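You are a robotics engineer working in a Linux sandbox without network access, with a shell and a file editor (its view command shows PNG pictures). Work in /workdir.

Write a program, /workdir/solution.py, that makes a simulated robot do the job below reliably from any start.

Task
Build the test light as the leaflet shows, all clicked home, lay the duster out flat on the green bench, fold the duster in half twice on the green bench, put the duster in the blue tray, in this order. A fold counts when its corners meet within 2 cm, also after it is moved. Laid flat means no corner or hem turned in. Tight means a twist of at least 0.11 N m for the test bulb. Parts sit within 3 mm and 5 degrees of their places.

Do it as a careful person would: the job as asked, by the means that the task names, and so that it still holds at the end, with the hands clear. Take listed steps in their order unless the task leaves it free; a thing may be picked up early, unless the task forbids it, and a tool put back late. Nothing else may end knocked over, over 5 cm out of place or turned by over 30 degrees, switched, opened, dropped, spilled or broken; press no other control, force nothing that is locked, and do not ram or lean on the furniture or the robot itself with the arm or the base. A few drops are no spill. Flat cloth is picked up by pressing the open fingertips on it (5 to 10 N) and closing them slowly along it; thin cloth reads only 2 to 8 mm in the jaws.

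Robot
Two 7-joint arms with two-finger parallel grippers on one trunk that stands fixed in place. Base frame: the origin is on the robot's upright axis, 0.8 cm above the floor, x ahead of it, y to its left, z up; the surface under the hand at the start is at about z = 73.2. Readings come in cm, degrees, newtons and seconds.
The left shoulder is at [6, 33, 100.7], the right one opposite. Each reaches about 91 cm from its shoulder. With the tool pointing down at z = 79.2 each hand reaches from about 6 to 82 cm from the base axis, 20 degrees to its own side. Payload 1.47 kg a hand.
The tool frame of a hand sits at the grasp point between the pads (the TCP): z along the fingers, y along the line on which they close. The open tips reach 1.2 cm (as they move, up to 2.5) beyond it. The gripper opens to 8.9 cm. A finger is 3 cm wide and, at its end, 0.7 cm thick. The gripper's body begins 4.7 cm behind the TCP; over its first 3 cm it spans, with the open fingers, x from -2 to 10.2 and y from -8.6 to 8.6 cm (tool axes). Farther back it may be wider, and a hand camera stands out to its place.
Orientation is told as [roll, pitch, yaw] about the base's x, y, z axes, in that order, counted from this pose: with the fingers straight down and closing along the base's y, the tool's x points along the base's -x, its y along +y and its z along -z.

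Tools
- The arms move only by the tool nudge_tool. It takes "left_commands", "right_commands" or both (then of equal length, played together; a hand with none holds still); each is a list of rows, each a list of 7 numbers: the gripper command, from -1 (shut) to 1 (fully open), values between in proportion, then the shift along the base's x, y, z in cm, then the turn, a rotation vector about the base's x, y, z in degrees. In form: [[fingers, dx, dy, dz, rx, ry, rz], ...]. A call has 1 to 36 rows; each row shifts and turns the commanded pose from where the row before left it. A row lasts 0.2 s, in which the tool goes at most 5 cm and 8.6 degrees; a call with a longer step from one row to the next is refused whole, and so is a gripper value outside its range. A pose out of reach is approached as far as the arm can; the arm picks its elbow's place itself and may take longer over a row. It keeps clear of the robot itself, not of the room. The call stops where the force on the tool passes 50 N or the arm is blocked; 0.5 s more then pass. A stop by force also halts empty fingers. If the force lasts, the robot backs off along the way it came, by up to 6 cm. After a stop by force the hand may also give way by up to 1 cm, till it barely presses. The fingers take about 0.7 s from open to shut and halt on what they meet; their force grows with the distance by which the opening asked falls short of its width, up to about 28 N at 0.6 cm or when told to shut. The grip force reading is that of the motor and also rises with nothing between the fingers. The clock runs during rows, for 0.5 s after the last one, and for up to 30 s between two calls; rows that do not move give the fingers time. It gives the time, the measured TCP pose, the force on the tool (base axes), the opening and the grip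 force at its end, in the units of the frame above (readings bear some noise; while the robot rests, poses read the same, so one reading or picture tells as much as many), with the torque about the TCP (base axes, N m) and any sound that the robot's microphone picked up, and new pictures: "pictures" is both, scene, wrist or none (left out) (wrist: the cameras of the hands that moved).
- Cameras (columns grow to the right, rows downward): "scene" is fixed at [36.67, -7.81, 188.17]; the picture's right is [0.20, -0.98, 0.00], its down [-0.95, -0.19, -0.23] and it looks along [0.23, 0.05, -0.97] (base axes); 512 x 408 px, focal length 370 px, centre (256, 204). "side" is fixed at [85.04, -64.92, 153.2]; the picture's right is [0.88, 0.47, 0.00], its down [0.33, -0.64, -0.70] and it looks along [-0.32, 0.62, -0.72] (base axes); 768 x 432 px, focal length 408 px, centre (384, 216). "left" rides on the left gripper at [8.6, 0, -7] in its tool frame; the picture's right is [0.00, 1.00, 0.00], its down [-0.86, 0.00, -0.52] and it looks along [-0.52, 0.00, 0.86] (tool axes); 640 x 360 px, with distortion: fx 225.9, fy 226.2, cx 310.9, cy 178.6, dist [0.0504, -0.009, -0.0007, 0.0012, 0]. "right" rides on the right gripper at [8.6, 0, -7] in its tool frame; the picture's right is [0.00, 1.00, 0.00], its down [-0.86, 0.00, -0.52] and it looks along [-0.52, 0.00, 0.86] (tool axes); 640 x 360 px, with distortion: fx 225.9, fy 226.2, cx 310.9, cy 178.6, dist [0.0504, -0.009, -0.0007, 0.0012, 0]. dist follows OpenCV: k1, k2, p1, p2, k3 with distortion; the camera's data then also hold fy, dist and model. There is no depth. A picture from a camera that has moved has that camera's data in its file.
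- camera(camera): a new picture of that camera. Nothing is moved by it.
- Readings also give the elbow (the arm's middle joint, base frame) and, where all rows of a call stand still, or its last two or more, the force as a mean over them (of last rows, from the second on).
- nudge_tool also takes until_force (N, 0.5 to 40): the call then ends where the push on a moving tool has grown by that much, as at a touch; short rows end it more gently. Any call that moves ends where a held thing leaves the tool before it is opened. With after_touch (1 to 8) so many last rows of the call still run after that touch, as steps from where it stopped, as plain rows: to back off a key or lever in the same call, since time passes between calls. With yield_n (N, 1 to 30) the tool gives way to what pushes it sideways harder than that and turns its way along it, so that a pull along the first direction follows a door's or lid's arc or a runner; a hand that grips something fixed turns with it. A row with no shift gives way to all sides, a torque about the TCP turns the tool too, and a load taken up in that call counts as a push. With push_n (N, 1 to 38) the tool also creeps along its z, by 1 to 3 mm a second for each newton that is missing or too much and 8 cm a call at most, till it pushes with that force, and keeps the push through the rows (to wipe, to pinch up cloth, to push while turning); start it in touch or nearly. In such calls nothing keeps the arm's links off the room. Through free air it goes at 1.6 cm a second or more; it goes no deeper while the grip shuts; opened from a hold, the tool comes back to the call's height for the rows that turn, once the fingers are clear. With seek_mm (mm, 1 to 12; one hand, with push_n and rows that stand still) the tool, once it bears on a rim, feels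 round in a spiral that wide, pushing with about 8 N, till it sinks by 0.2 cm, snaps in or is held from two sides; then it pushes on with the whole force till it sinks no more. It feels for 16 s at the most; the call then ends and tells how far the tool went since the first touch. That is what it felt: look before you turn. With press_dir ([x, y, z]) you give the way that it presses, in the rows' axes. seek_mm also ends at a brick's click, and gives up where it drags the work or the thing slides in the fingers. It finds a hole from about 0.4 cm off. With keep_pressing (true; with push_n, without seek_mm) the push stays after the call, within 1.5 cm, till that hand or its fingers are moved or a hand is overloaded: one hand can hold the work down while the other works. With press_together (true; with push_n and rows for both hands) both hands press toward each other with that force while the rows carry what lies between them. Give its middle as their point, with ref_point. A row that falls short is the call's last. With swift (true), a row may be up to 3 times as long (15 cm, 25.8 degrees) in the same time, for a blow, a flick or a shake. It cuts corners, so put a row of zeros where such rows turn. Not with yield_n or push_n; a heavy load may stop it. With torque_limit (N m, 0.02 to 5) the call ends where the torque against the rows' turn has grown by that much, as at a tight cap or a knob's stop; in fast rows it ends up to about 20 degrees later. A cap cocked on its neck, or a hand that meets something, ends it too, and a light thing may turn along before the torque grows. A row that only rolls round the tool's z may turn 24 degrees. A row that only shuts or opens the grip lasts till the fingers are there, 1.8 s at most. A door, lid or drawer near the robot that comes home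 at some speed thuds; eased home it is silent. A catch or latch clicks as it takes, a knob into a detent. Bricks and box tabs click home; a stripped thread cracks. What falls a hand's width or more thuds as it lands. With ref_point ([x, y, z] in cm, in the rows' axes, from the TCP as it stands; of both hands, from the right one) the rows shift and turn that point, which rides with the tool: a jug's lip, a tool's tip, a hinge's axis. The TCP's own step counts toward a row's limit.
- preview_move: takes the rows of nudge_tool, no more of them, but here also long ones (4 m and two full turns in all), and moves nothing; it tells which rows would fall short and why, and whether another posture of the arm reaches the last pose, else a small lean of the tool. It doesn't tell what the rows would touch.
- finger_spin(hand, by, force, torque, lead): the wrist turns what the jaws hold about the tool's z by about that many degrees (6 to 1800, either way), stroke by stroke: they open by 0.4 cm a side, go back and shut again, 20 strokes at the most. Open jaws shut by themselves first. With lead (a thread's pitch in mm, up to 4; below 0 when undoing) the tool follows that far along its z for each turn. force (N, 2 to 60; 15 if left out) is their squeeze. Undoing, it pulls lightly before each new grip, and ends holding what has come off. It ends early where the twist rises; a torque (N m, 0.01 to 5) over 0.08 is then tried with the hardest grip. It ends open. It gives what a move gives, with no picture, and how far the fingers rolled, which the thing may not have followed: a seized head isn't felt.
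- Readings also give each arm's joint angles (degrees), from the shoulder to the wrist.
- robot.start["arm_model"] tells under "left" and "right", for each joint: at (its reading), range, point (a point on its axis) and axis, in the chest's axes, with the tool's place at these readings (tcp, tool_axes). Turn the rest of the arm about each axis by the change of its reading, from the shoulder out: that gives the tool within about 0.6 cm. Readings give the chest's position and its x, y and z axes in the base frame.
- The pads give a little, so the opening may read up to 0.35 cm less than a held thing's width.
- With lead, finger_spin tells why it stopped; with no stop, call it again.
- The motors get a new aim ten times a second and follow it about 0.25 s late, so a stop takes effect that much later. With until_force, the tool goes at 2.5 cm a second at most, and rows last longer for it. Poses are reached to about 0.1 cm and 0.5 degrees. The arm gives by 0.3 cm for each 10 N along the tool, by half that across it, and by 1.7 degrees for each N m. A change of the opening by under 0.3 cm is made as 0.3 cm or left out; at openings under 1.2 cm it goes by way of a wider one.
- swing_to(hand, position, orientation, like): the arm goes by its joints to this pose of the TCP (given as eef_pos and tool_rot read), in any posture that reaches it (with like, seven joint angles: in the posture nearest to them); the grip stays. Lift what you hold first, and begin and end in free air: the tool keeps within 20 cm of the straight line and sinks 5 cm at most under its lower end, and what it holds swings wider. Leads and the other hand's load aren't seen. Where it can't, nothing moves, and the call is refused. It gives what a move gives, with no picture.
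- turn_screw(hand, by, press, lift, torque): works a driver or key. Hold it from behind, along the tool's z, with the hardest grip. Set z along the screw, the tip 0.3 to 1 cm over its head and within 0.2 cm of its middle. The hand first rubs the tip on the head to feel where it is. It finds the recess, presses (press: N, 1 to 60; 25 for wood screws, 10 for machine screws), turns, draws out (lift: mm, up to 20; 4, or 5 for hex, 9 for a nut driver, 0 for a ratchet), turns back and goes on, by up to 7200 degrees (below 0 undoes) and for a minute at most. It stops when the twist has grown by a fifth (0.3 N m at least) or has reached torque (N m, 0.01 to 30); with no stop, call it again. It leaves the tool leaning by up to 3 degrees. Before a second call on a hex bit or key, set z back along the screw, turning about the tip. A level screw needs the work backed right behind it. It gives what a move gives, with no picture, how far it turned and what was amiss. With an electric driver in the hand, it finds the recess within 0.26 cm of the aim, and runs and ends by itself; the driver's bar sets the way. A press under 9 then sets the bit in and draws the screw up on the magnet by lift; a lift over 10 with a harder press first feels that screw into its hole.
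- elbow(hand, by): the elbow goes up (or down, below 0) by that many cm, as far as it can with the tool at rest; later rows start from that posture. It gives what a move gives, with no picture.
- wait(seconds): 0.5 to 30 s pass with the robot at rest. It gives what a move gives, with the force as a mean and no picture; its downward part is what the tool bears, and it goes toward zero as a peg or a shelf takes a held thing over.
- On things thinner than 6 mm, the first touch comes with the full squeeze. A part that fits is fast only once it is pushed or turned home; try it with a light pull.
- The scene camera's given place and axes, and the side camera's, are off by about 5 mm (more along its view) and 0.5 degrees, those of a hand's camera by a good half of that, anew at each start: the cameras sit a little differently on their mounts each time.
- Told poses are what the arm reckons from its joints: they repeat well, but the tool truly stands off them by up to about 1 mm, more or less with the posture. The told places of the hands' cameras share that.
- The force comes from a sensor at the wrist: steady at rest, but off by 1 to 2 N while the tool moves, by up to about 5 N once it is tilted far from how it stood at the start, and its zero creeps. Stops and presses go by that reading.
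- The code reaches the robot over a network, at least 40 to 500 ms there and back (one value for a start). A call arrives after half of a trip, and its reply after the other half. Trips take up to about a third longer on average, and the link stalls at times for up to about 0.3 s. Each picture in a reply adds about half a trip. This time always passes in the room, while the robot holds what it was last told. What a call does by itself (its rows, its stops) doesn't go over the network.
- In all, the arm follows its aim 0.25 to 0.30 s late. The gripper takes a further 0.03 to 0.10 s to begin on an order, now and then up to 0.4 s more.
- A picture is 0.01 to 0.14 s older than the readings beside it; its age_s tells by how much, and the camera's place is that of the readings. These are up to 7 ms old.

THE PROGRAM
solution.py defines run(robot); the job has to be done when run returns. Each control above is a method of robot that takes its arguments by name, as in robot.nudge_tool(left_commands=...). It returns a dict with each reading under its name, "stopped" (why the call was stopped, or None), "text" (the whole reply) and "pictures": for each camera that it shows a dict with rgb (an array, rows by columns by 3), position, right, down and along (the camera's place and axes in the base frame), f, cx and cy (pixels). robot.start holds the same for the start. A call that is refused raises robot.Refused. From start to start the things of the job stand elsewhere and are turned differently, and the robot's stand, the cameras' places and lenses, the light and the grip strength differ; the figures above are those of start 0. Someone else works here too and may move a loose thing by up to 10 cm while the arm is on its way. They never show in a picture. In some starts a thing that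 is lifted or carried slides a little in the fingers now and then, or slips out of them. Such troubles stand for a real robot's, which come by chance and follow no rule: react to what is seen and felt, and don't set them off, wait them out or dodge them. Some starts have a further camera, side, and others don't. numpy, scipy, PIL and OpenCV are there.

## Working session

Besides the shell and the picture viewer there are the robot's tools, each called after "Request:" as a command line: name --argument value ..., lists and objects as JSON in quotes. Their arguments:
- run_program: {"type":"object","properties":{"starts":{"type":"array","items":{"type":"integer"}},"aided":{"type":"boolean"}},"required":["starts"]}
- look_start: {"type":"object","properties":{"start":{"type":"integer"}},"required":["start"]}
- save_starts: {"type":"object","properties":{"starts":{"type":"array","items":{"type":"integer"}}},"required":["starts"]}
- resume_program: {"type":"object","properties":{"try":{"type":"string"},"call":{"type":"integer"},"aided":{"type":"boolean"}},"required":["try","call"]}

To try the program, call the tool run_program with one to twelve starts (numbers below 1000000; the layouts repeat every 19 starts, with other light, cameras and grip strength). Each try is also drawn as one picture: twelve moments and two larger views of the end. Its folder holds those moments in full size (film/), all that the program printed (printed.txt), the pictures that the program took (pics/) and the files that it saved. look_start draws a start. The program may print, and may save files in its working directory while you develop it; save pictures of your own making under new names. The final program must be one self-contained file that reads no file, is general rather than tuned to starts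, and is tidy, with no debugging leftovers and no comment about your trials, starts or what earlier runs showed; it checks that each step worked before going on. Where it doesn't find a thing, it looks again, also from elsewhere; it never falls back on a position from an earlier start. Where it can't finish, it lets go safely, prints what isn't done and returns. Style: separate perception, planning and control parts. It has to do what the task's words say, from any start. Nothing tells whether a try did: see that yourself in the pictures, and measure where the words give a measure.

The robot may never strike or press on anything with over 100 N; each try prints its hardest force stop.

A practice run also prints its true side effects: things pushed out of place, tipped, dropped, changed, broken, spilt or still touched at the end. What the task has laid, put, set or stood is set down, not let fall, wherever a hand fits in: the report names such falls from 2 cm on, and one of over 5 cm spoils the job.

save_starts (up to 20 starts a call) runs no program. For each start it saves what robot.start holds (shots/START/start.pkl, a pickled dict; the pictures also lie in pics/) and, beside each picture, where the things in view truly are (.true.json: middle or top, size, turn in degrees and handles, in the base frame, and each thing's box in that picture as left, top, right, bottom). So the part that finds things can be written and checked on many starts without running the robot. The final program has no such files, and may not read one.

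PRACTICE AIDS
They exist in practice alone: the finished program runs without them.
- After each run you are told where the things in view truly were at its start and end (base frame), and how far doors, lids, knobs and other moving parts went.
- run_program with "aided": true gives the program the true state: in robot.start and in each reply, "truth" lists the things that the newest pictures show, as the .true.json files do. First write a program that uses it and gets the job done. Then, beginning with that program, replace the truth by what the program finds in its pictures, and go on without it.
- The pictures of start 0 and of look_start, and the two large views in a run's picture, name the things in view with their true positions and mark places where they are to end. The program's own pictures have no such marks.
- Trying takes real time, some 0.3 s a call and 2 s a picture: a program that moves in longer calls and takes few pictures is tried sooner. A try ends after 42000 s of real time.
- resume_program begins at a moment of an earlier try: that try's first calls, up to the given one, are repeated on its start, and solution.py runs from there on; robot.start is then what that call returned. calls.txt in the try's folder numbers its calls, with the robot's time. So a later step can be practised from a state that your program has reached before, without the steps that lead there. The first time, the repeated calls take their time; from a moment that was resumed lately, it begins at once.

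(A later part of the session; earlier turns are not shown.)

```bash
cd /workdir
cat dev/cl0.py dev/tops.py | cut -c1-240; ls runs/007_start7 runs/009_start7 | head -60 | tr '\n' ' '
```

```text
np.set_printoptions(precision=1,suppress=True,linewidth=170)
T0=time.time()
LOG=open('log.txt','w')
def log(*a): print('%4.0f'%(time.time()-T0),*a,file=LOG,flush=True)
def unit(v): return np.asarray(v,float)/np.linalg.norm(v)
def proj(c,P):
    d=P-c['position']; z=np.maximum(d@c['along'],1e-3); x=d@c['right']/z; y=d@c['down']/z
    if 'dist' in c:
        k1,k2,p1,p2,k3=c['dist']; r=np.minimum(x*x+y*y,4); f=1+k1*r+k2*r*r
        x,y=x*f+2*p1*x*y+p2*(r+2*x*x),y*f+p1*(r+2*y*y)+2*p2*x*y
    return np.stack([c['cx']+c['f']*x,c['cy']+c.get('fy',c['f'])*y],-1)
SG={'left':1,'right':-1}
def ori(az,tilt=(0,0)):
    """az: direction of the camera side (tool x); tilt: horizontal vector (deg) toward which the fingers point."""
    return rv([tilt[1],-tilt[0],0])@rv([0,0,az+180])@R0
def unori(R):
    z=R[:,2]; a=np.degrees(np.arccos(np.clip(-z[2],-1,1))); t=z[:2]/max(1e-9,np.hypot(*z[:2]))*a
    x=rv([-t[1],t[0],0])@R[:,0]
    return np.degrees(np.arctan2(x[1],x[0])),t
def wrap(a): return (a+180)%360-180
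def ang(v): return np.degrees(np.arctan2(v[1],v[0]))
def dirv(a): return np.array([np.cos(np.radians(a)),np.sin(np.radians(a))])
def out_az(h,p): return ang(np.array(p[:2])-[6,33*SG[h]])
def tipz(w): return np.interp(w,[0,.3,2.2,4.39,6.68,8.88],[2.45,2.5,2.54,2.37,1.96,1.22])
def gcmd(w): return float(np.clip(w/4.44-1,-1,1))
class C:
    def __init__(s,robot):
        s.r=robot; s.s=robot.start
        if 'left_eef_pos' not in s.s: s.s=robot.wait(seconds=0.5)
        s.g={h:(-1 if s.s[h+'_gripper_width']<1 else gcmd(s.s[h+'_gripper_width'])) for h in SG}; s.n=0
        s.id=int(os.getcwd().split('start')[-1].split('_')[0])
        import json,glob
        s.T={t['name']:t for f in glob.glob(f'/workdir/shots/{s.id}/pics/*.true.json') for t in json.load(open(f))['things'] if not(t['name']=='blue tray' and 'top' not in t)}
        b=s.T['green bench']; s.z=b['top'][2]; s.u=dirv(b['yaw']+90); s.v=dirv(b['yaw']+180); s.o=np.array(b['top'][:2])
        s.upd(s.s)
    def upd(s,r):
        for t in r.get('truth') or []:
            if t['name']=='duster': s.T['duster']=t
    def corners(s): return np.array(s.T['duster']['own_corners'])
    def pose(s,h): return np.array(s.s[h+'_eef_pos']),rpy2R(s.s[h+'_tool_rot'])
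    def path(s,wps,step=4.5,**kw):
        """wps: list of dict hand->(p,R[,w])"""
        hs=list(wps[0]); rows={h:[] for h in hs}; cur={h:s.pose(h) for h in hs}
        for wp in wps:
            seg={}; n=1
            for h in hs:
                p0,Ra=cur[h]; t=wp[h]; p=p0 if t[0] is None else np.array(t[0],float); R=Ra if t[1] is None else t[1]
                if len(t)>2 and t[2] is not None: s.g[h]=gcmd(t[2])
                a0,t0=unori(Ra); a1,t1=unori(R); o0=out_az(h,p0); o1=out_az(h,p)
                a0=o0+wrap(a0-o0); a1=o1+wrap(a1-o1); seg[h]=(p0,p,a0,a1,t0,t1)
                n=max(n,np.linalg.norm(p-p0)/step,(abs(a1-a0)+np.linalg.norm(t1-t0))/(20 if kw.get('swift') else 8.4))
            n=int(np.ceil(n))
            for h in hs:
                p0,p,a0,a1,t0,t1=seg[h]; Rp=cur[h][1]
                for i in range(1,n+1):
                    R=ori(a0+(a1-a0)*i/n,t0+(t1-t0)*i/n)
                    rows[h].append([float(x) for x in (s.g[h],*((p-p0)/n),*Rot.from_matrix(R@Rp.T).as_rotvec(degrees=True))]); Rp=R
                cur[h]=(p,Rp)
        N=len(rows[hs[0]])
        for i in range(0,N,36):
            k=dict(kw)
            if i+36<N: k.pop('pictures',None)
            s.s=s.r.nudge_tool(**{h+'_commands':rows[h][i:i+36] for h in hs},**k); s.upd(s.s)
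            if s.s['stopped']:
                if 'until_force' not in kw: log('STOP',s.s['stopped'])
                break
        return s.s
    def go(s,h,p=None,R=None,w=None,**kw): return s.path([{h:(p,R,w)}],**kw)
    def home(s):
        d=pickle.load(open('/workdir/shots/0/start.pkl','rb'))
        for h,p in (('right',[42,-30,104]),('left',[45,22,104])):
            R=ori(-40*SG[h]*-1); q,e=Kin(d,h).ik(np.array(p,float),R,[10,0,0,110,0,70,-30])
            s.s=s.r.swing_to(hand=h,position=p,orientation=list(R2rpy(R)),like=list(q))
    def survey(s,c,tag=''):
        a=out_az('left',c); R=ori(a,dirv(a)*17); cam=np.r_[c,s.z+40]
        s.go('left',cam-R@[8.56,0,-7],R,8.88,pictures='wrist',step=4.9)
        pic=s.s['pictures']['left']; k=8
        X,Y=np.meshgrid(c[0]+22-np.arange(44*k)/k,c[1]+22-np.arange(44*k)/k,indexing='ij')
        uv=proj(pic,np.stack([X,Y,X*0+s.z+.2],-1)).astype(np.float32)
        im=cv2.remap(pic['rgb'][...,::-1].copy(),uv[...,0],uv[...,1],cv2.INTER_CUBIC)
        hsv=cv2.cvtColor(im,cv2.COLOR_BGR2HSV); m=(hsv[...,0]>17)&(hsv[...,0]<33)&(hsv[...,1]>110)
        s.pts=np.stack([X[m],Y[m]],-1); s.mask=m; s.XY=np.stack([X,Y],-1)
        for i,p in enumerate(s.corners()):
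            o=(int((c[1]+22-p[1])*k),int((c[0]+22-p[0])*k))
            cv2.circle(im,o,3,(0,0,255),1); cv2.putText(im,'%d:%.1f'%(i,p[2]-s.z),(o[0]+5,o[1]),0,0.35,(255,0,0),1)
        cv2.putText(im,'%s %s open %.2f A %d'%(s.id,tag,s.T['duster']['lies_open'],m.sum()/k/k),(3,345),0,0.45,(255,255,255),1)
        cv2.imwrite('top%02d.png'%s.n,im); s.n+=1
        log('survey',tag,s.s['clock'],s.T['duster']['lies_open'],s.T['duster']['top_z'],s.T['duster']['own_corners'])
    def az_for(s,h,p,closing):
        a=ang(closing)+90; o=out_az(h,p)
        return a if abs(wrap(a-o))<90 else a+180
    def pinch(s,h,p,R,w=3.5,hover=9):
        s.path([{h:([*p,s.z+hover+3],R,w)},{h:([*p,s.z+hover-2],R)}],step=4.9)
        s.go(h,[*p,s.z+tipz(w)+0.5],R,step=3)
        rows=[[gcmd(x),0,0,0,0,0,0] for x in [w,w]+list(np.linspace(w,0,6))]; s.g[h]=-1
        s.s=s.r.nudge_tool(**{h+'_commands':rows},push_n=6)
        log('pinch',s.s['clock'],s.s[h+'_gripper_width'],s.pose(h)[0]-[*p,s.z],s.s[h+'_wrist_force'],s.s['stopped'])
        return s.s[h+'_gripper_width']
    def spread(s,h,w0,w1,n=5,push=6,**kw):
        rows=[[gcmd(x),0,0,0,0,0,0] for x in [w0]*3+list(np.linspace(w0,w1,n))]; s.g[h]=gcmd(w1)
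        s.s=s.r.nudge_tool(**{h+'_commands':rows},push_n=push,**kw); s.upd(s.s)
        log('spread',s.s[h+'_gripper_width'],s.pose(h)[0][2]-s.z,s.s[h+'_wrist_force'],s.s['stopped'])
    def snap(s,h,tag=''):
        r=s.r.camera(camera=h); s.upd(r); im=r['pictures'][h]['rgb'][::-1,::-1,::-1][70:350,189:469]
        im=cv2.resize(im,(352,352),interpolation=cv2.INTER_CUBIC)
        cv2.putText(im,'%s w%.2f'%(tag,s.s[h+'_gripper_width']),(3,345),0,0.5,(255,255,255),1)
        cv2.imwrite('top%02d.png'%s.n,im); s.n+=1; log('snap',tag,s.T['duster']['lies_open'],s.T['duster']['own_corners'])
    def side(s,ctr,tag=''):
        r=s.r.camera(camera='right'); s.upd(r); p=r['pictures']['right']; u,v=proj(p,np.r_[ctr,s.z+3]); im=cv2.getRectSubPix(p['rgb'][...,::-1].copy(),(260,260),(float(u),float(v)))[::-1,::-1]
        im=cv2.resize(im,(352,352),interpolation=cv2.INTER_CUBIC)
        cv2.putText(im,tag,(3,345),0,0.5,(255,255,255),1)
        cv2.imwrite('top%02d.png'%s.n,im); s.n+=1; log('side',tag,s.T['duster']['own_corners'])
    def watch(s,ctr):
        d=unit(ctr-[25,-20]); R=ori(ang(-d),d*35); s.go('right',np.r_[ctr-d*33,s.z+24]-R@[8.56,0,-7],R)
    def tip(s,p,z,R,w=0.2): return np.r_[p,s.z+z]-R[:,2]*tipz(w)
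import sys,glob,cv2,numpy as np
sys.path.insert(0,'/workdir/dev')
from mont import mont
run=sys.argv[1]; sc=float(sys.argv[2]); ids=sys.argv[3:]
ds=sorted(glob.glob(f'/workdir/runs/{run}_start*'),key=lambda d:int(d.split('start')[-1].split('_')[0]))
if ids: ds=[d for d in ds if d.split('start')[-1] in ids]
rows=[[cv2.imread(f) for f in sorted(glob.glob(d+'/top*.png'))] for d in ds]
n=min(max(map(len,rows)),int(1950/sc/352)); ims=[]
for r in rows: ims+=r+[np.zeros((352,352,3),np.uint8)]*(-len(r)%n)
cv2.imwrite('/workdir/view/a.png',mont(ims,n,sc))
runs/007_start7: calls.txt film film.png log.txt pics printed.txt solution.py top00.png top01.png top02.png top03.png top04.png top05.png top06.png top07.png top08.png top09.png top10.png top11.png top12.png  runs/009_start7: calls.txt film film.png log.txt pics printed.txt solution.py top00.png top01.png top02.png top03.png top04.png top05.png top06.png top07.png top08.png top09.png top10.png top11.png top12.png top13.png 
```

View /workdir/runs/009_start7/film.png

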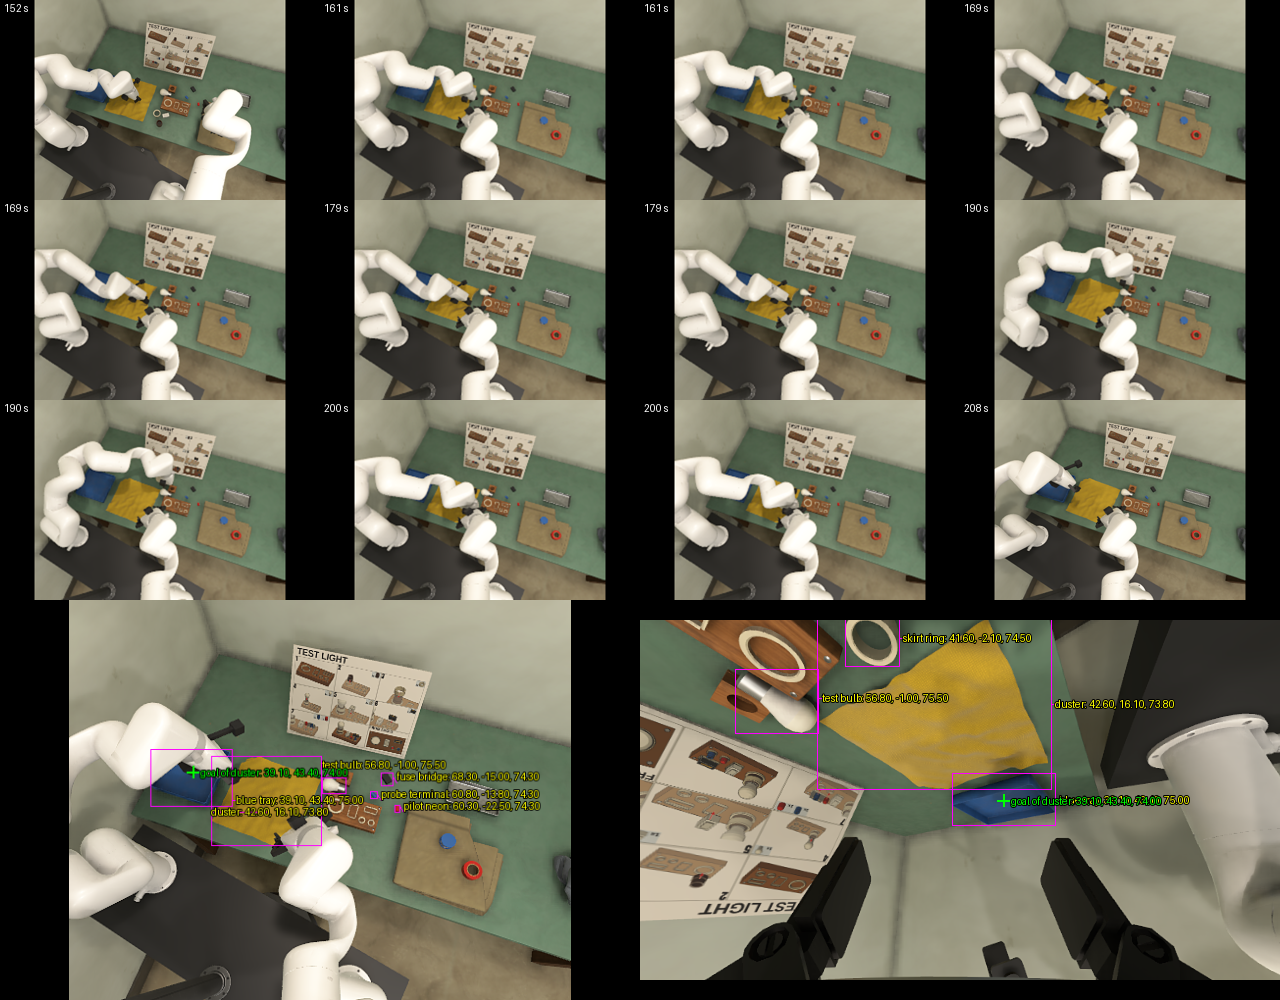

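```bash
cd /workdir && python dev/tops.py 006 0.7 1 4 7 9 10 11; python dev/lay.py | cut -c1-200 | head -24
```

```text
0 yaw -4.0 Rsh [-63. -10.] Lsh [-68.  56.] tray [-15.  74.] 0.0 dust [-9. 47.] R: [52, 71, 74, 61, 56] L: [37, 63, 68, 64, 70]
1 yaw 4.0 Rsh [-58. -33.] Lsh [-53.  33.] tray [-15.  74.] 0.0 dust [-17.  51.] R: [70, 83, 94, 73, 65] L: [33, 54, 48, 42, 46]
2 yaw -3.0 Rsh [-55. -14.] Lsh [-59.  52.] tray [-15.  74.] 0.0 dust [-8. 45.] R: [51, 68, 75, 57, 51] L: [28, 54, 58, 54, 61]
3 yaw -7.0 Rsh [-73. -14.] Lsh [-81.  52.] tray [-15.  74.] 0.0 dust [-19.  48.] R: [61, 81, 82, 71, 67] L: [50, 76, 79, 74, 79]
4 yaw -3.0 Rsh [-58.  -3.] Lsh [-61.  63.] tray [-16.  73.] 0.0 dust [-10.  50.] R: [43, 62, 65, 52, 48] L: [31, 56, 65, 62, 70]
5 yaw -4.0 Rsh [-50.  -9.] Lsh [-55.  57.] tray [-16.  73.] 0.0 dust [-15.  45.] R: [45, 60, 69, 50, 44] L: [24, 50, 56, 53, 61]
6 yaw 3.0 Rsh [-62.  -2.] Lsh [-59.  64.] tray [-15.  74.] 0.0 dust [-13.  47.] R: [46, 66, 67, 56, 52] L: [28, 54, 63, 61, 69]
7 yaw 11.0 Rsh [-62.   5.] Lsh [-49.  70.] tray [-15.  74.] 0.0 dust [-13.  49.] R: [40, 62, 60, 53, 50] L: [22, 46, 59, 58, 68]
8 yaw 2.0 Rsh [-61.  -8.] Lsh [-59.  58.] tray [-16.  73.] 0.0 dust [-14.  38.] R: [49, 68, 71, 58, 53] L: [28, 54, 60, 58, 65]
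9 yaw -14.0 Rsh [-54. -20.] Lsh [-70.  44.] tray [-15.  73.] 0.0 dust [-14.  47.] R: [56, 71, 81, 61, 54] L: [41, 66, 66, 61, 66]
10 yaw -8.0 Rsh [-58. -12.] Lsh [-67.  54.] tray [-14.  74.] 0.0 dust [-17.  48.] R: [51, 68, 74, 58, 52] L: [36, 62, 66, 62, 69]
11 yaw -11.0 Rsh [-53.  -7.] Lsh [-66.  57.] tray [-15.  74.] 0.0 dust [-12.  51.] R: [44, 62, 68, 51, 46] L: [35, 61, 66, 63, 70]
12 yaw 11.0 Rsh [-63.   5.] Lsh [-51.  70.] tray [-15.  73.] 0.0 dust [-8. 44.] R: [42, 64, 61, 54, 52] L: [23, 47, 60, 59, 69]
13 yaw 5.0 Rsh [-67. -11.] Lsh [-61.  55.] tray [-14.  74.] 0.0 dust [-14.  49.] R: [55, 75, 77, 65, 60] L: [30, 56, 61, 58, 65]
14 yaw -4.0 Rsh [-60.   4.] Lsh [-65.  70.] tray [-15.  74.] 0.0 dust [-13.  48.] R: [39, 61, 60, 51, 49] L: [36, 61, 71, 70, 78]
15 yaw -7.0 Rsh [-62. -14.] Lsh [-70.  52.] tray [-15.  73.] 0.0 dust [-14.  39.] R: [54, 72, 77, 62, 56] L: [39, 65, 68, 64, 69]
16 yaw 12.0 Rsh [-66. -15.] Lsh [-52.  50.] tray [-15.  73.] 0.0 dust [-9. 47.] R: [57, 76, 80, 66, 60] L: [22, 48, 51, 47, 54]
17 yaw 0.0 Rsh [-66.  -3.] Lsh [-66.  63.] tray [-15.  74.] 0.0 dust [-14.  50.] R: [49, 70, 69, 60, 57] L: [36, 62, 69, 67, 74]
18 yaw -8.0 Rsh [-60.  -5.] Lsh [-70.  61.] tray [-15.  74.] 0.0 dust [-15.  50.] R: [46, 66, 68, 56, 51] L: [39, 65, 71, 68, 75]
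```

View /workdir/view/a.png

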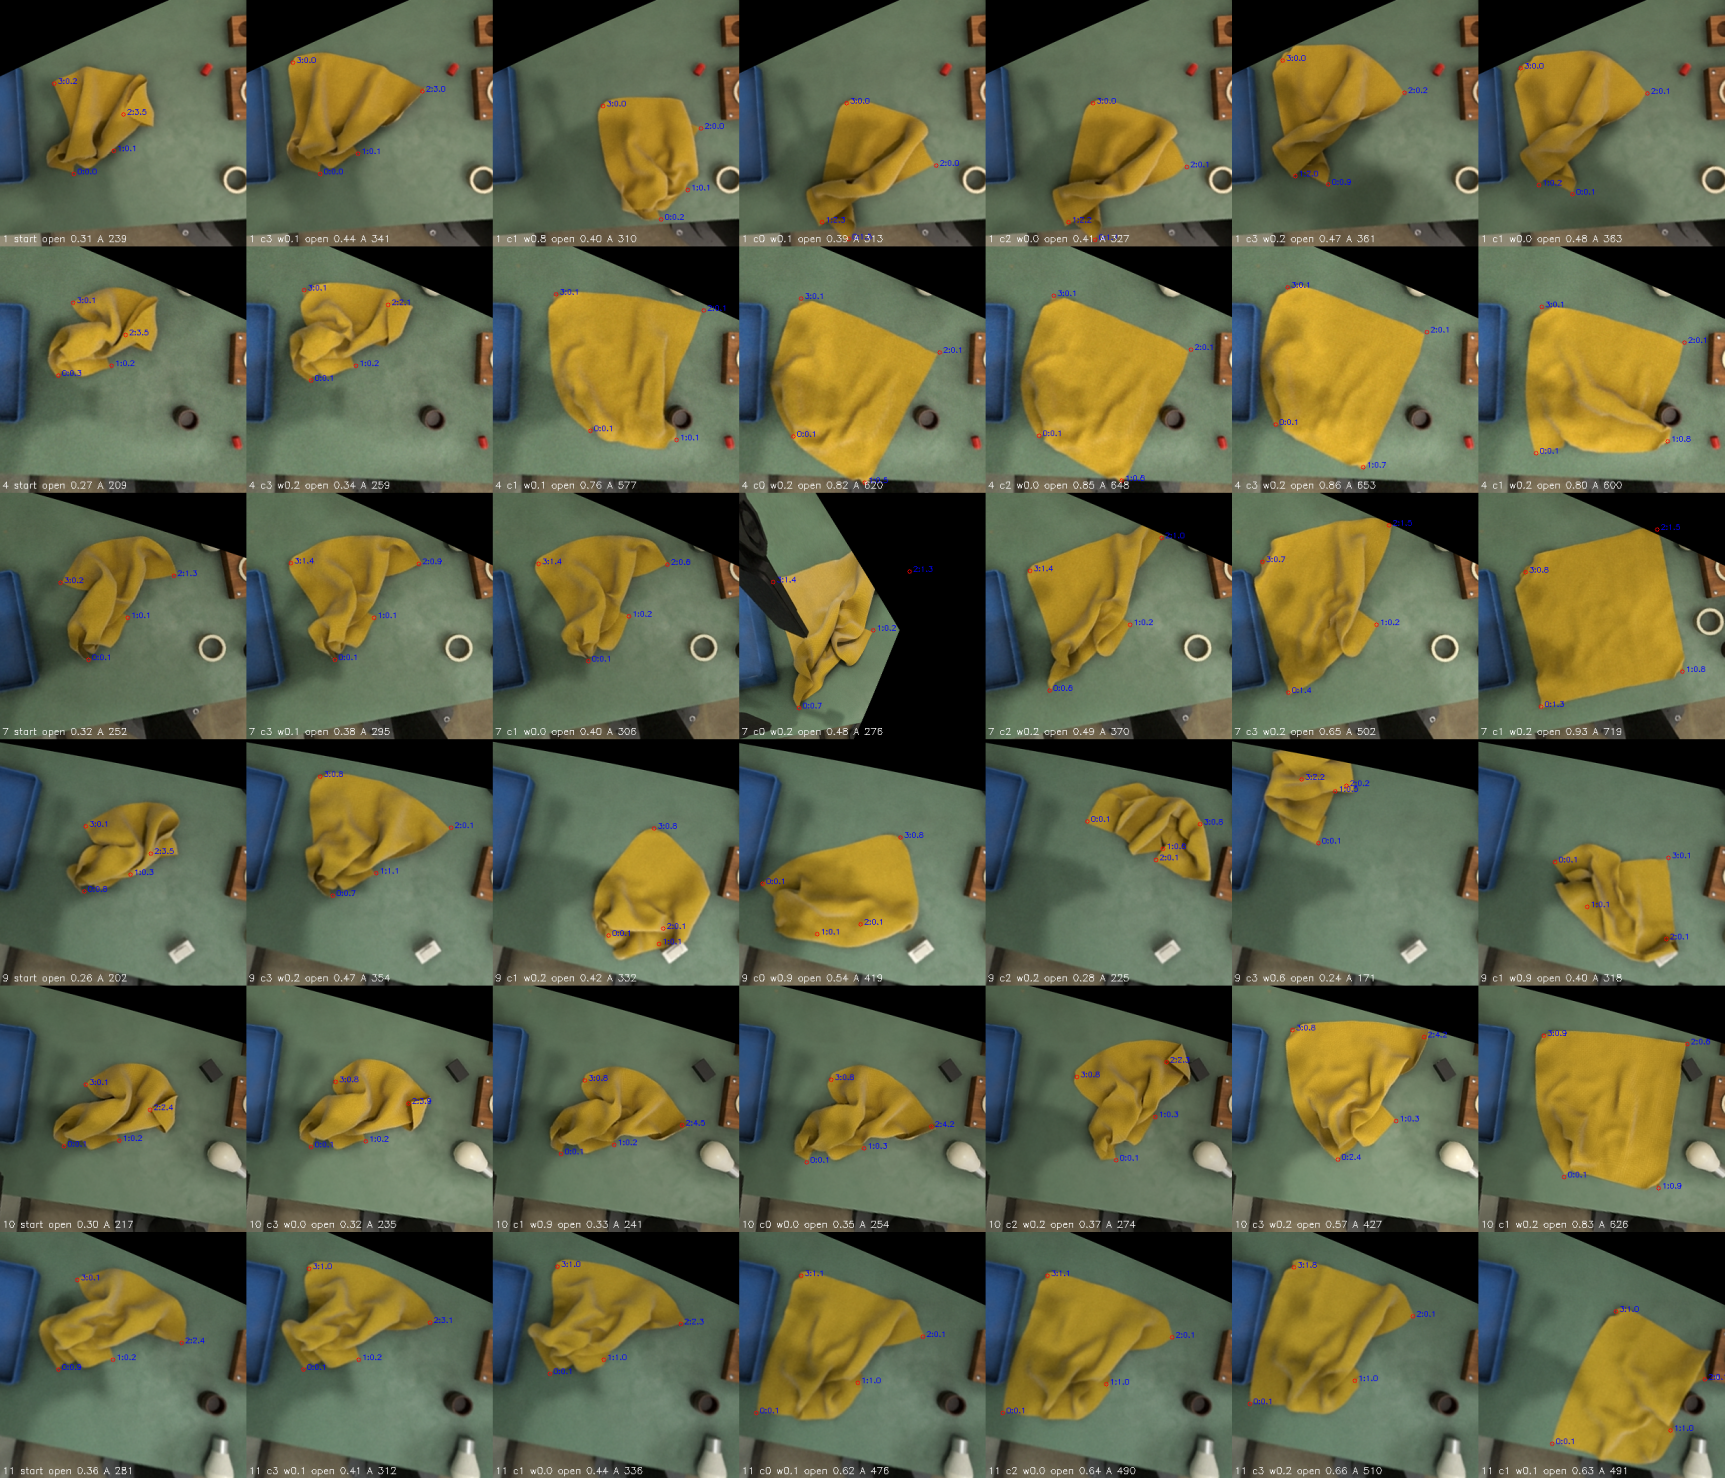

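```bash
cd /workdir && cat > dev/ch.py <<'E'
_TOP=[0]
def corners(F): return apply(inverse(F),TRUTH['duster']['own_corners'])
def save_top(im,tag):
    cv2.putText(im,tag,(3,345),0,0.45,(255,255,255),1); cv2.imwrite('top%02d.png'%_TOP[0],im); _TOP[0]+=1
def top_image(v,c,half=22):
    k=176/half; P=at_height(grid(np.array(c)-half,np.array(c)+half-1/k,1/k),.2)
    im=v.sample(v.rgb,P)[::-1,::-1,::-1].copy(); return im,k
def survey(l,c,tag,H=38,half=22):
    a=l.outward(c); R=attitude(a,heading(a)*15)
    l.move(pose_of(np.r_[c,H]-R@[8.56,0,-7],R)); v=l.view(); keep(v,'top')
    im,k=top_image(v,c,half); C=corners(l.frame)
    for i,p in enumerate(C):
        o=(int((c[1]+half-p[1])*k),int((c[0]+half-p[0])*k)); cv2.circle(im,o,2,(0,0,255),1); cv2.putText(im,'%d'%i,(o[0]+5,o[1]),0,0.35,(255,0,0),1)
    save_top(im,'%s %s open %.2f'%(start_id(),tag,TRUTH['duster']['lies_open'])); log(tag,'t%.0f'%l.link.reading['clock'],TRUTH['duster']['lies_open'],C.round(1).tolist()); return C
def snap(h,tag):
    v=h.view(); save_top(cv2.resize(v.rgb[::-1,::-1,::-1][90:350,199:459],(352,352),interpolation=cv2.INTER_CUBIC),tag+' w%.2f'%h.opening); log(tag,h.opening,corners(h.frame).round(1).tolist())
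def scene(L,F,c,tag):
    p=L.call('camera',camera='scene')['pictures']['scene']; v=View(p,inverse(F)@View.told_pose(p))
    save_top(cv2.resize(cv2.getRectSubPix(v.rgb[...,::-1].copy(),(200,200),tuple(v.project(c))),(352,352),interpolation=cv2.INTER_CUBIC),tag)
def both(hands,*stations,step=4.5,opening=None,**o):
    ways=[[h.aim] for h in hands]
    for st in stations:
        n=max(len(h.way(w[-1],p,step)) for h,w,p in zip(hands,ways,st))
        for h,w,p in zip(hands,ways,st): w+=h.way(w[-1],p,step,n)
    rows={}
    for h,w in zip(hands,ways): h.commanded=h.frame@w[-1]; rows[h.side+'_commands']=[h.row(a,b,opening) for a,b in zip(w,w[1:])]
    for i in range(0,len(ways[0])-1,36):
        x=hands[0].link.call('nudge_tool',**{k:v[i:i+36] for k,v in rows.items()},**o)
        if x['stopped']: break
    if 'reach' in x['text']: log(extra(x)[:200])
    return x
def facing(h,p,closing):
    a=bearing(closing)+90
    return a if abs(wrap(a-h.outward(p)))<=90 else a+180
def pinch(h,p,R,w,push=6,n=5):
    h.move(tipp([*p,5],R,w),tipp([*p,.5],R,w),opening=w)
    h.fingers(w,w,*np.linspace(w,0,n),push_n=push); log('pinch',h.side,h.opening,h.pose[:3,3]-[*p,0])
def lift(h,dz): h.move(raised(h.aim,dz))
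E
python - <<'E'
s=open('/workdir/src/60_hand.py').read()
s=s.replace("def way(self, start, end, step):","def way(self, start, end, step, least=1):").replace("max(1, length(change[:3])","max(least, length(change[:3])")
open('/workdir/src/60_hand.py','w').write(s)
E
cat > dev/e5.py <<'E'
def run(robot):
    L,l,r,F=rig(robot); c=np.array([-2,29.])
    C=survey(l,c,'start')
    r.move(pose_of([-18,-5,25],attitude(-90)))
    near=sorted(sorted(C,key=lambda p:p[0])[:2],key=lambda p:p[1]); e=unit((near[1]-near[0])[:2]); n=np.array([e[1],-e[0]])
    pr,pl=near[0][:2]+e*1.5+n*1.3,near[1][:2]-e*1.5+n*1.3
    Rr,Rl=attitude(bearing(-e)),attitude(bearing(e))
    l.move(tipp([*pl,15],Rl,2)); pinch(l,pl,Rl,2); r.move(tipp([*pr,15],Rr,2)); pinch(r,pr,Rr,2)
    W=length(pl-pr); Rr,Rl=attitude(-90),attitude(90)
    st=lambda x,z,w=25:(tipp([x,30+w/2,z],Rl,0),tipp([x,30-w/2,z],Rr,0))
    both((l,r),(raised(l.pose,5),raised(r.pose,5)),st(0,25,W),st(12,32,W)); log(W,l.read('wrist_force'),r.read('wrist_force'))
    for w in (25,26):
        both((l,r),st(12,32,w)); log(w,l.read('wrist_force'),r.read('wrist_force'))
    snap(r,'hang'); scene(L,F,[10,30,15],'hang')
    both((l,r),st(14,29),st(8,22),st(-12,4),st(-17,.6),step=3); snap(r,'laid')
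    both((l,r),st(-17,.6),st(-17,.6),opening=3); snap(r,'open');both((l,r),st(-17,10))
    r.move(pose_of([-18,-5,25],attitude(-90)))
    C=survey(l,c,'laid')
E
./build.sh dev/ch.py dev/e5.py
```

```text
(no output)
```

Request:
resume_program --try "007_start7" --call 79 --aided true

```text
start 7: the program crashed; ended at 203 s after 25 calls; force stops 0; side effects: none; picture: runs/032_start7/film.png
truly, at the start (base frame, cm): skirt ring middle [37.2, 1.5, 74.5], turned 119.0 degrees; bulb holder middle [36.5, -6.6, 75.6], turned 66.0 degrees; test bulb middle [56.5, -0.3, 75.5], turned -125.0 degrees; switch module middle [43.1, -7.6, 74.8], turned 42.0 degrees; fuse bridge middle [68.3, -15.0, 74.3], turned 59.0 degrees; pilot neon middle [60.3, -22.5, 74.3], turned -152.0 degrees; probe terminal middle [60.8, -13.8, 74.3], turned -110.0 degrees; duster middle [45.6, 19.7, 75.5], its own corners [[35.0, 22.8, 73.7], [42.5, 15.8, 73.7], [50.0, 7.5, 74.9], [48.8, 27.8, 73.8]], 32% lying open; green bench top [67.4, -26.0, 73.6], turned -79.0 degrees; blue tray top [39.1, 43.4, 74.0], turned -79.0 degrees; solder reel middle [56.4, -40.3, 77.9], turned -79.0 degrees; folded beige shorts middle [53.7, -43.4, 76.0], turned -78.0 degrees; folded beige shorts middle [52.1, -45.2, 74.4], turned -81.0 degrees; red tape middle [51.6, -49.8, 77.8], turned -79.0 degrees; dish middle [75.7, -42.7, 74.7], turned -79.0 degrees; blue tray middle [39.1, 43.4, 75.0], turned -79.0 degrees
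truly, at the end (base frame, cm): skirt ring middle [41.6, -2.1, 74.5], turned 137.0 degrees; bulb holder middle [36.5, -6.6, 75.6], turned 66.0 degrees; test bulb middle [56.5, -0.3, 75.5], turned -125.0 degrees; switch module middle [43.1, -7.6, 74.8], turned 42.0 degrees; fuse bridge middle [68.3, -15.0, 74.3], turned 59.0 degrees; pilot neon middle [60.3, -22.5, 74.3], turned -152.0 degrees; probe terminal middle [60.8, -13.8, 74.3], turned -110.0 degrees; duster middle [42.9, 18.1, 73.8], its own corners [[27.2, 28.5, 73.9], [32.7, 2.8, 74.0], [58.9, 7.5, 73.8], [51.8, 32.0, 74.4]], 95% lying open; green bench top [67.4, -26.0, 73.6], turned -79.0 degrees; blue tray top [39.1, 43.4, 74.0], turned -79.0 degrees; blue tray middle [39.1, 43.4, 75.0], turned -79.0 degrees; solder reel middle [56.4, -40.3, 77.9], turned -79.0 degrees; folded beige shorts middle [53.7, -43.4, 76.0], turned -78.0 degrees; folded beige shorts middle [52.1, -45.2, 74.4], turned -81.0 degrees; red tape middle [51.6, -49.8, 77.8], turned -79.0 degrees
Traceback (most recent call last):
  File "solution.py", line 434, in run
    C=survey(l,c,'laid')
  File "solution.py", line 388, in survey
    l.move(pose_of(np.r_[c,H]-R@[8.56,0,-7],R)); v=l.view(); keep(v,'top')
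    ~~~~~~^^^^^^^^^^^^^^^^^^^^^^^^^^^^^^^^^^^^^
  File "solution.py", line 304, in move
    raise Mishap(reply["stopped"])
<run_path>.Mishap: stopped in row 17 (left hand): the arm was blocked (forearm on something outside); the commanded pose is now the measured one
```

```bash
cd /workdir && cat > last.sh <<'E'
#!/bin/bash
d=$(ls -d /workdir/runs/*|tail -1); cut -c1-170 $d/log.txt; tail -1 $d/calls.txt; python /workdir/dev/tops.py $(basename $d|cut -c1-3) ${1:-0.8}
E
chmod +x last.sh; ./last.sh
```

```text
 275 start t158 0.93 [[-16.6, 43.0, 1.3], [-16.0, 16.8, 0.5], [10.5, 16.5, 0.2], [8.2, 41.7, 0.7]]
 302 pinch left 0.0 [-0.01  0.04  2.59]
 330 pinch right 0.0 [0.21 0.14 2.57]
 335 right hand out of reach, approached as far as the arm can: row 11 (row 11: the arm is stretched; short by 1.1 cm and 0.0 degrees) | hardest press of base, trunk or a
 335 23.205342966654708 [ 0.3 -0.5  0. ] [-0.1  0.   0. ]
 336 right hand out of reach, approached as far as the arm can: row 1 (row 1: the arm is stretched; short by 2.4 cm and 0.0 degrees) | hardest press of base, trunk or arm
 336 25 [ 0.1 -0.1 -0.1] [ 0.  -0.1  0.2]
 337 right hand out of reach, approached as far as the arm can: row 1 (row 1: the arm is stretched; short by 2.4 cm and 0.0 degrees) | hardest press of base, trunk or arm
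 337 26 [ 0.1 -0.4  0. ] [-0.3  0.3  0.1]
 338 hang 0.0 [[-16.7, 42.8, 0.3], [-16.2, 16.6, 0.4], [10.4, 16.2, 0.2], [8.1, 41.6, 0.8]]
 340 right hand out of reach, approached as far as the arm can: row 1 (row 1: the arm is stretched; short by 1.9 cm and 0.0 degrees) | hardest press of base, trunk or arm
 341 laid 0.0 [[-16.7, 42.8, 0.3], [-16.2, 16.6, 0.4], [10.4, 16.2, 0.2], [8.1, 41.6, 0.8]]
 345 open 2.99 [[-16.7, 42.8, 0.3], [-16.2, 16.6, 0.4], [10.4, 16.2, 0.2], [8.1, 41.6, 0.8]]
 352    # 21 nudge_tool STOPPED stopped in row 17 (left hand): the arm was blocked (forearm on something outside); the commanded pose is now the measured one
104 203.0 s nudge_tool
```

View /workdir/view/a.png

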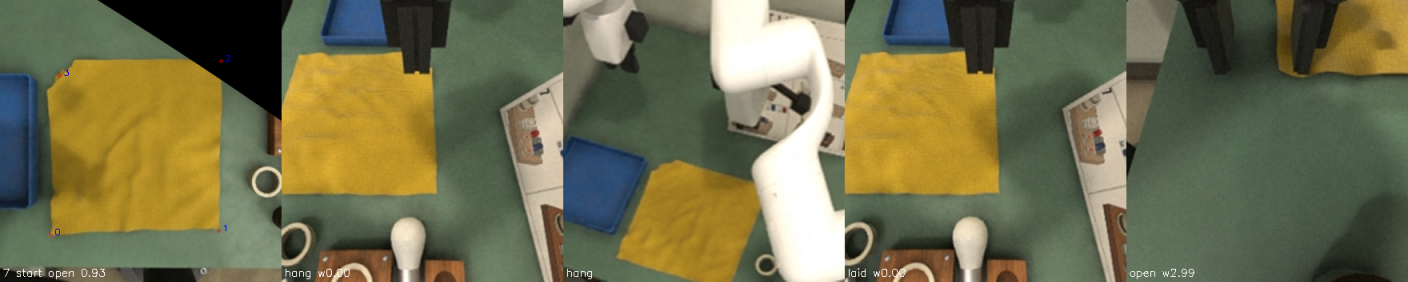

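```bash
cd /workdir && sed -i 's/    l.move(pose_of(np.r_\[c,H\]-R@\[8.56,0,-7\],R)); v=l.view()/    l.swing(pose_of(np.r_[c,H]-R@[8.56,0,-7],R)); v=l.view()/; s/R=attitude(a,heading(a)\*15)/R=attitude(a,heading(a)*22)/; s/def survey(l,c,tag,H=38,half=22):/def survey(l,c,tag,H=38,half=22):\n    if l.asked<8: l.move(raised(l.aim,1),opening=8.88)/' dev/ch.py
cat > dev/e5.py <<'E'
def run(robot):
    L,l,r,F=rig(robot); c=np.array([-2,29.])
    C=survey(l,c,'start')
    r.swing(pose_of([-18,-5,25],attitude(-90)))
    near=sorted(sorted(C,key=lambda p:p[0])[:2],key=lambda p:p[1]); e=unit((near[1]-near[0])[:2]); n=np.array([e[1],-e[0]])
    pr,pl=near[0][:2]+e*1.5+n*2.2,near[1][:2]-e*1.5+n*1.6
    Rr,Rl=attitude(bearing(-e)),attitude(bearing(e))
    l.move(tipp([*pl,15],Rl,2)); pinch(l,pl,Rl,3.5); r.move(tipp([*pr,15],Rr,2)); pinch(r,pr,Rr,3.5)
    W=length(pl-pr)
    st=lambda x,z,w=24,a=25:(tipp([x,30+w/2,z],attitude(90,[a,0]),0),tipp([x,30-w/2,z],attitude(-90,[a,0]),0))
    both((l,r),(raised(l.pose,5),raised(r.pose,5))); snap(r,'up'); snap(l,'up')
    both((l,r),st(0,25,W),st(12,31,W)); log(W,l.read('wrist_force'),r.read('wrist_force'))
    for w in (24,25):
        both((l,r),st(12,31,w)); log(w,l.read('wrist_force'),r.read('wrist_force'))
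    snap(r,'hang'); scene(L,F,[10,30,15],'hang')
    both((l,r),st(14,27),st(8,20),st(-10,4),st(-15,.7),step=3); snap(r,'laid')
    both((l,r),st(-15,.5,a=0)); both((l,r),st(-15,.5,a=0),st(-15,.5,a=0),opening=4); snap(r,'open');both((l,r),st(-15,10,a=0))
    r.move(pose_of([-18,-5,25],attitude(-90)))
    C=survey(l,c,'laid')
E
./build.sh dev/ch.py dev/e5.py
```

```text
(no output)
```

Request:
resume_program --try "007_start7" --call 79 --aided true

```text
start 7: the program crashed; ended at 158 s after 5 calls; force stops 0; side effects: none; picture: runs/033_start7/film.png
truly, at the start (base frame, cm): skirt ring middle [37.2, 1.5, 74.5], turned 119.0 degrees; bulb holder middle [36.5, -6.6, 75.6], turned 66.0 degrees; test bulb middle [56.5, -0.3, 75.5], turned -125.0 degrees; switch module middle [43.1, -7.6, 74.8], turned 42.0 degrees; fuse bridge middle [68.3, -15.0, 74.3], turned 59.0 degrees; pilot neon middle [60.3, -22.5, 74.3], turned -152.0 degrees; probe terminal middle [60.8, -13.8, 74.3], turned -110.0 degrees; duster middle [45.6, 19.7, 75.5], its own corners [[35.0, 22.8, 73.7], [42.5, 15.8, 73.7], [50.0, 7.5, 74.9], [48.8, 27.8, 73.8]], 32% lying open; green bench top [67.4, -26.0, 73.6], turned -79.0 degrees; blue tray top [39.1, 43.4, 74.0], turned -79.0 degrees; solder reel middle [56.4, -40.3, 77.9], turned -79.0 degrees; folded beige shorts middle [53.7, -43.4, 76.0], turned -78.0 degrees; folded beige shorts middle [52.1, -45.2, 74.4], turned -81.0 degrees; red tape middle [51.6, -49.8, 77.8], turned -79.0 degrees; dish middle [75.7, -42.7, 74.7], turned -79.0 degrees; blue tray middle [39.1, 43.4, 75.0], turned -79.0 degrees
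truly, at the end (base frame, cm): skirt ring middle [41.6, -2.1, 74.5], turned 137.0 degrees; bulb holder middle [36.5, -6.6, 75.6], turned 66.0 degrees; test bulb middle [56.5, -0.3, 75.5], turned -125.0 degrees; switch module middle [43.1, -7.6, 74.8], turned 42.0 degrees; fuse bridge middle [68.3, -15.0, 74.3], turned 59.0 degrees; pilot neon middle [60.3, -22.5, 74.3], turned -152.0 degrees; probe terminal middle [60.8, -13.8, 74.3], turned -110.0 degrees; duster middle [43.1, 18.5, 73.8], its own corners [[27.2, 28.7, 74.9], [32.8, 3.1, 74.1], [58.9, 7.8, 73.8], [51.8, 32.1, 74.3]], 93% lying open; green bench top [67.4, -26.0, 73.6], turned -79.0 degrees; blue tray top [39.1, 43.4, 74.0], turned -79.0 degrees; solder reel middle [56.4, -40.3, 77.9], turned -79.0 degrees; folded beige shorts middle [53.7, -43.4, 76.0], turned -78.0 degrees; folded beige shorts middle [52.1, -45.2, 74.4], turned -81.0 degrees; red tape middle [51.6, -49.8, 77.8], turned -79.0 degrees; blue tray middle [39.1, 43.4, 75.0], turned -79.0 degrees
Traceback (most recent call last):
  File "solution.py", line 420, in run
    C=survey(l,c,'start')
  File "solution.py", line 389, in survey
    l.swing(pose_of(np.r_[c,H]-R@[8.56,0,-7],R)); v=l.view(); keep(v,'top')
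    ~~~~~~~^^^^^^^^^^^^^^^^^^^^^^^^^^^^^^^^^^^^^
  File "solution.py", line 318, in swing
    raise Mishap(reply["stopped"])
<run_path>.Mishap: stopped (left hand): the arm was blocked (forearm on something outside); the commanded pose is now the measured one
```

```bash
cd /workdir && ./last.sh 1
```

```text
   5    # 1 swing_to STOPPED stopped (left hand): the arm was blocked (forearm on something outside); the commanded pose is now the measured one
84 158.0 s swing_toTraceback (most recent call last):
  File "/workdir/dev/tops.py", line 9, in <module>
    for r in rows: ims+=r+[np.zeros((352,352,3),np.uint8)]*(-len(r)%n)
                                                            ~~~~~~~^~
ZeroDivisionError: integer modulo by zero
```

View /workdir/view/a.png

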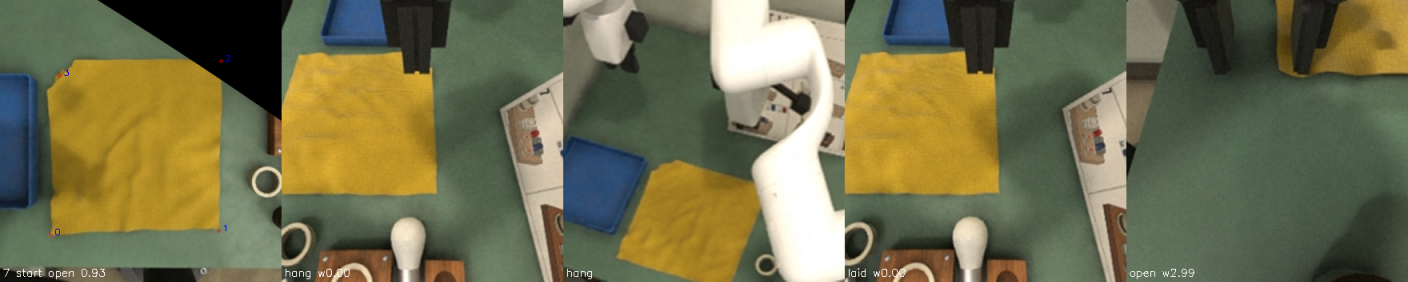

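```bash
cd /workdir && sed -i "s/^    C=survey(l,c,'start')/    log(l.read('joint angles'),apply(inverse(F),l.read('elbow'))); l.move(pose_of([-5,25,20],l.pose[:3,:3])); L.call('elbow',hand='left',by=25); log(l.read('joint angles'),apply(inverse(F),l.read('elbow'))); C=survey(l,c,'start'); log(l.read('joint angles'))/" dev/e5.py; ./build.sh dev/ch.py dev/e5.py; sed -i 's/^d=/rm -f \/workdir\/view\/a.png; d=/' last.sh
```

```text
(no output)
```

Request:
resume_program --try "007_start7" --call 79 --aided true

```text
start 7: the program crashed; ended at 161 s after 7 calls; force stops 0; side effects: none; picture: runs/034_start7/film.png
truly, at the start (base frame, cm): skirt ring middle [37.2, 1.5, 74.5], turned 119.0 degrees; bulb holder middle [36.5, -6.6, 75.6], turned 66.0 degrees; test bulb middle [56.5, -0.3, 75.5], turned -125.0 degrees; switch module middle [43.1, -7.6, 74.8], turned 42.0 degrees; fuse bridge middle [68.3, -15.0, 74.3], turned 59.0 degrees; pilot neon middle [60.3, -22.5, 74.3], turned -152.0 degrees; probe terminal middle [60.8, -13.8, 74.3], turned -110.0 degrees; duster middle [45.6, 19.7, 75.5], its own corners [[35.0, 22.8, 73.7], [42.5, 15.8, 73.7], [50.0, 7.5, 74.9], [48.8, 27.8, 73.8]], 32% lying open; green bench top [67.4, -26.0, 73.6], turned -79.0 degrees; blue tray top [39.1, 43.4, 74.0], turned -79.0 degrees; solder reel middle [56.4, -40.3, 77.9], turned -79.0 degrees; folded beige shorts middle [53.7, -43.4, 76.0], turned -78.0 degrees; folded beige shorts middle [52.1, -45.2, 74.4], turned -81.0 degrees; red tape middle [51.6, -49.8, 77.8], turned -79.0 degrees; dish middle [75.7, -42.7, 74.7], turned -79.0 degrees; blue tray middle [39.1, 43.4, 75.0], turned -79.0 degrees
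truly, at the end (base frame, cm): skirt ring middle [41.6, -2.1, 74.5], turned 137.0 degrees; bulb holder middle [36.5, -6.6, 75.6], turned 66.0 degrees; test bulb middle [56.5, -0.3, 75.5], turned -125.0 degrees; switch module middle [43.1, -7.6, 74.8], turned 42.0 degrees; fuse bridge middle [68.3, -15.0, 74.3], turned 59.0 degrees; pilot neon middle [60.3, -22.5, 74.3], turned -152.0 degrees; probe terminal middle [60.8, -13.8, 74.3], turned -110.0 degrees; duster middle [43.1, 18.5, 73.8], its own corners [[27.2, 28.7, 74.9], [32.8, 3.1, 74.1], [58.9, 7.8, 73.8], [51.8, 32.1, 74.3]], 93% lying open; green bench top [67.4, -26.0, 73.6], turned -79.0 degrees; blue tray top [39.1, 43.4, 74.0], turned -79.0 degrees; solder reel middle [56.4, -40.3, 77.9], turned -79.0 degrees; folded beige shorts middle [53.7, -43.4, 76.0], turned -78.0 degrees; folded beige shorts middle [52.1, -45.2, 74.4], turned -81.0 degrees; red tape middle [51.6, -49.8, 77.8], turned -79.0 degrees; blue tray middle [39.1, 43.4, 75.0], turned -79.0 degrees
Traceback (most recent call last):
  File "solution.py", line 420, in run
    log(l.read('joint angles'),apply(inverse(F),l.read('elbow'))); l.move(pose_of([-5,25,20],l.pose[:3,:3])); L.call('elbow',hand='left',by=25); log(l.read('joint angles'),apply(inverse(F),l.read('elbow'))); C=survey(l,c,'start'); log(l.read('joint angles'))
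                                                                                                                                                                                                                  ~~~~~~^^^^^^^^^^^^^
  File "solution.py", line 389, in survey
    l.swing(pose_of(np.r_[c,H]-R@[8.56,0,-7],R)); v=l.view(); keep(v,'top')
    ~~~~~~~^^^^^^^^^^^^^^^^^^^^^^^^^^^^^^^^^^^^^
  File "solution.py", line 318, in swing
    raise Mishap(reply["stopped"])
<run_path>.Mishap: stopped (left hand): the arm was blocked (forearm on something outside); the commanded pose is now the measured one
```

```bash
cd /workdir && ./last.sh 1
```

```text
   4 [ 15.9 -41.3   6.3 144.4   5.8  60.   -4.8] [-50.65  57.81  52.6 ]
   6 [ 15.7 -20.4  13.6 147.8   5.6  35.3   1.3] [-41.96  52.67  56.29]
   7    # 3 swing_to STOPPED stopped (left hand): the arm was blocked (forearm on something outside); the commanded pose is now the measured one
86 160.9 s swing_toTraceback (most recent call last):
  File "/workdir/dev/tops.py", line 9, in <module>
    for r in rows: ims+=r+[np.zeros((352,352,3),np.uint8)]*(-len(r)%n)
                                                            ~~~~~~~^~
ZeroDivisionError: integer modulo by zero
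```

View /workdir/view/a.png

```text
The path /workdir/view/a.png does not exist. Please provide a valid path.
```

```bash
cd /workdir
python - <<'E'
s=open('/workdir/dev/ch.py').read()
a=s.index("    a=l.outward(c); R="); b=s.index("; v=l.view(); keep")
s=s[:a]+"""    cand=[];cost=[]
    for da in range(-140,141,20):
        for ln in (18,10,0):
            a=l.outward(c)+da; R=attitude(a,heading(a)*ln); cand.append(pose_of(np.r_[c+heading(a)*H*np.tan(np.radians(18-ln)),H]-R@[8.56,0,-7],R)); cost.append(abs(da)/60+(18-ln)/5)
    cand=np.array(cand); q,ok=l.arm.solve(l.frame@cand); ok&=apply(inverse(l.frame),l.arm.chain(q)[1][:,3])[:,1]<55
    l.swing(cand[np.argmin(np.where(ok,cost,99))])"""+s[b:]
s=s.replace("H=38","H=40")
open('/workdir/dev/ch.py','w').write(s)
E
sed -i "s/L.call('elbow',hand='left',by=25); //" dev/e5.py; ./build.sh dev/ch.py dev/e5.py
```

```text
(no output)
```

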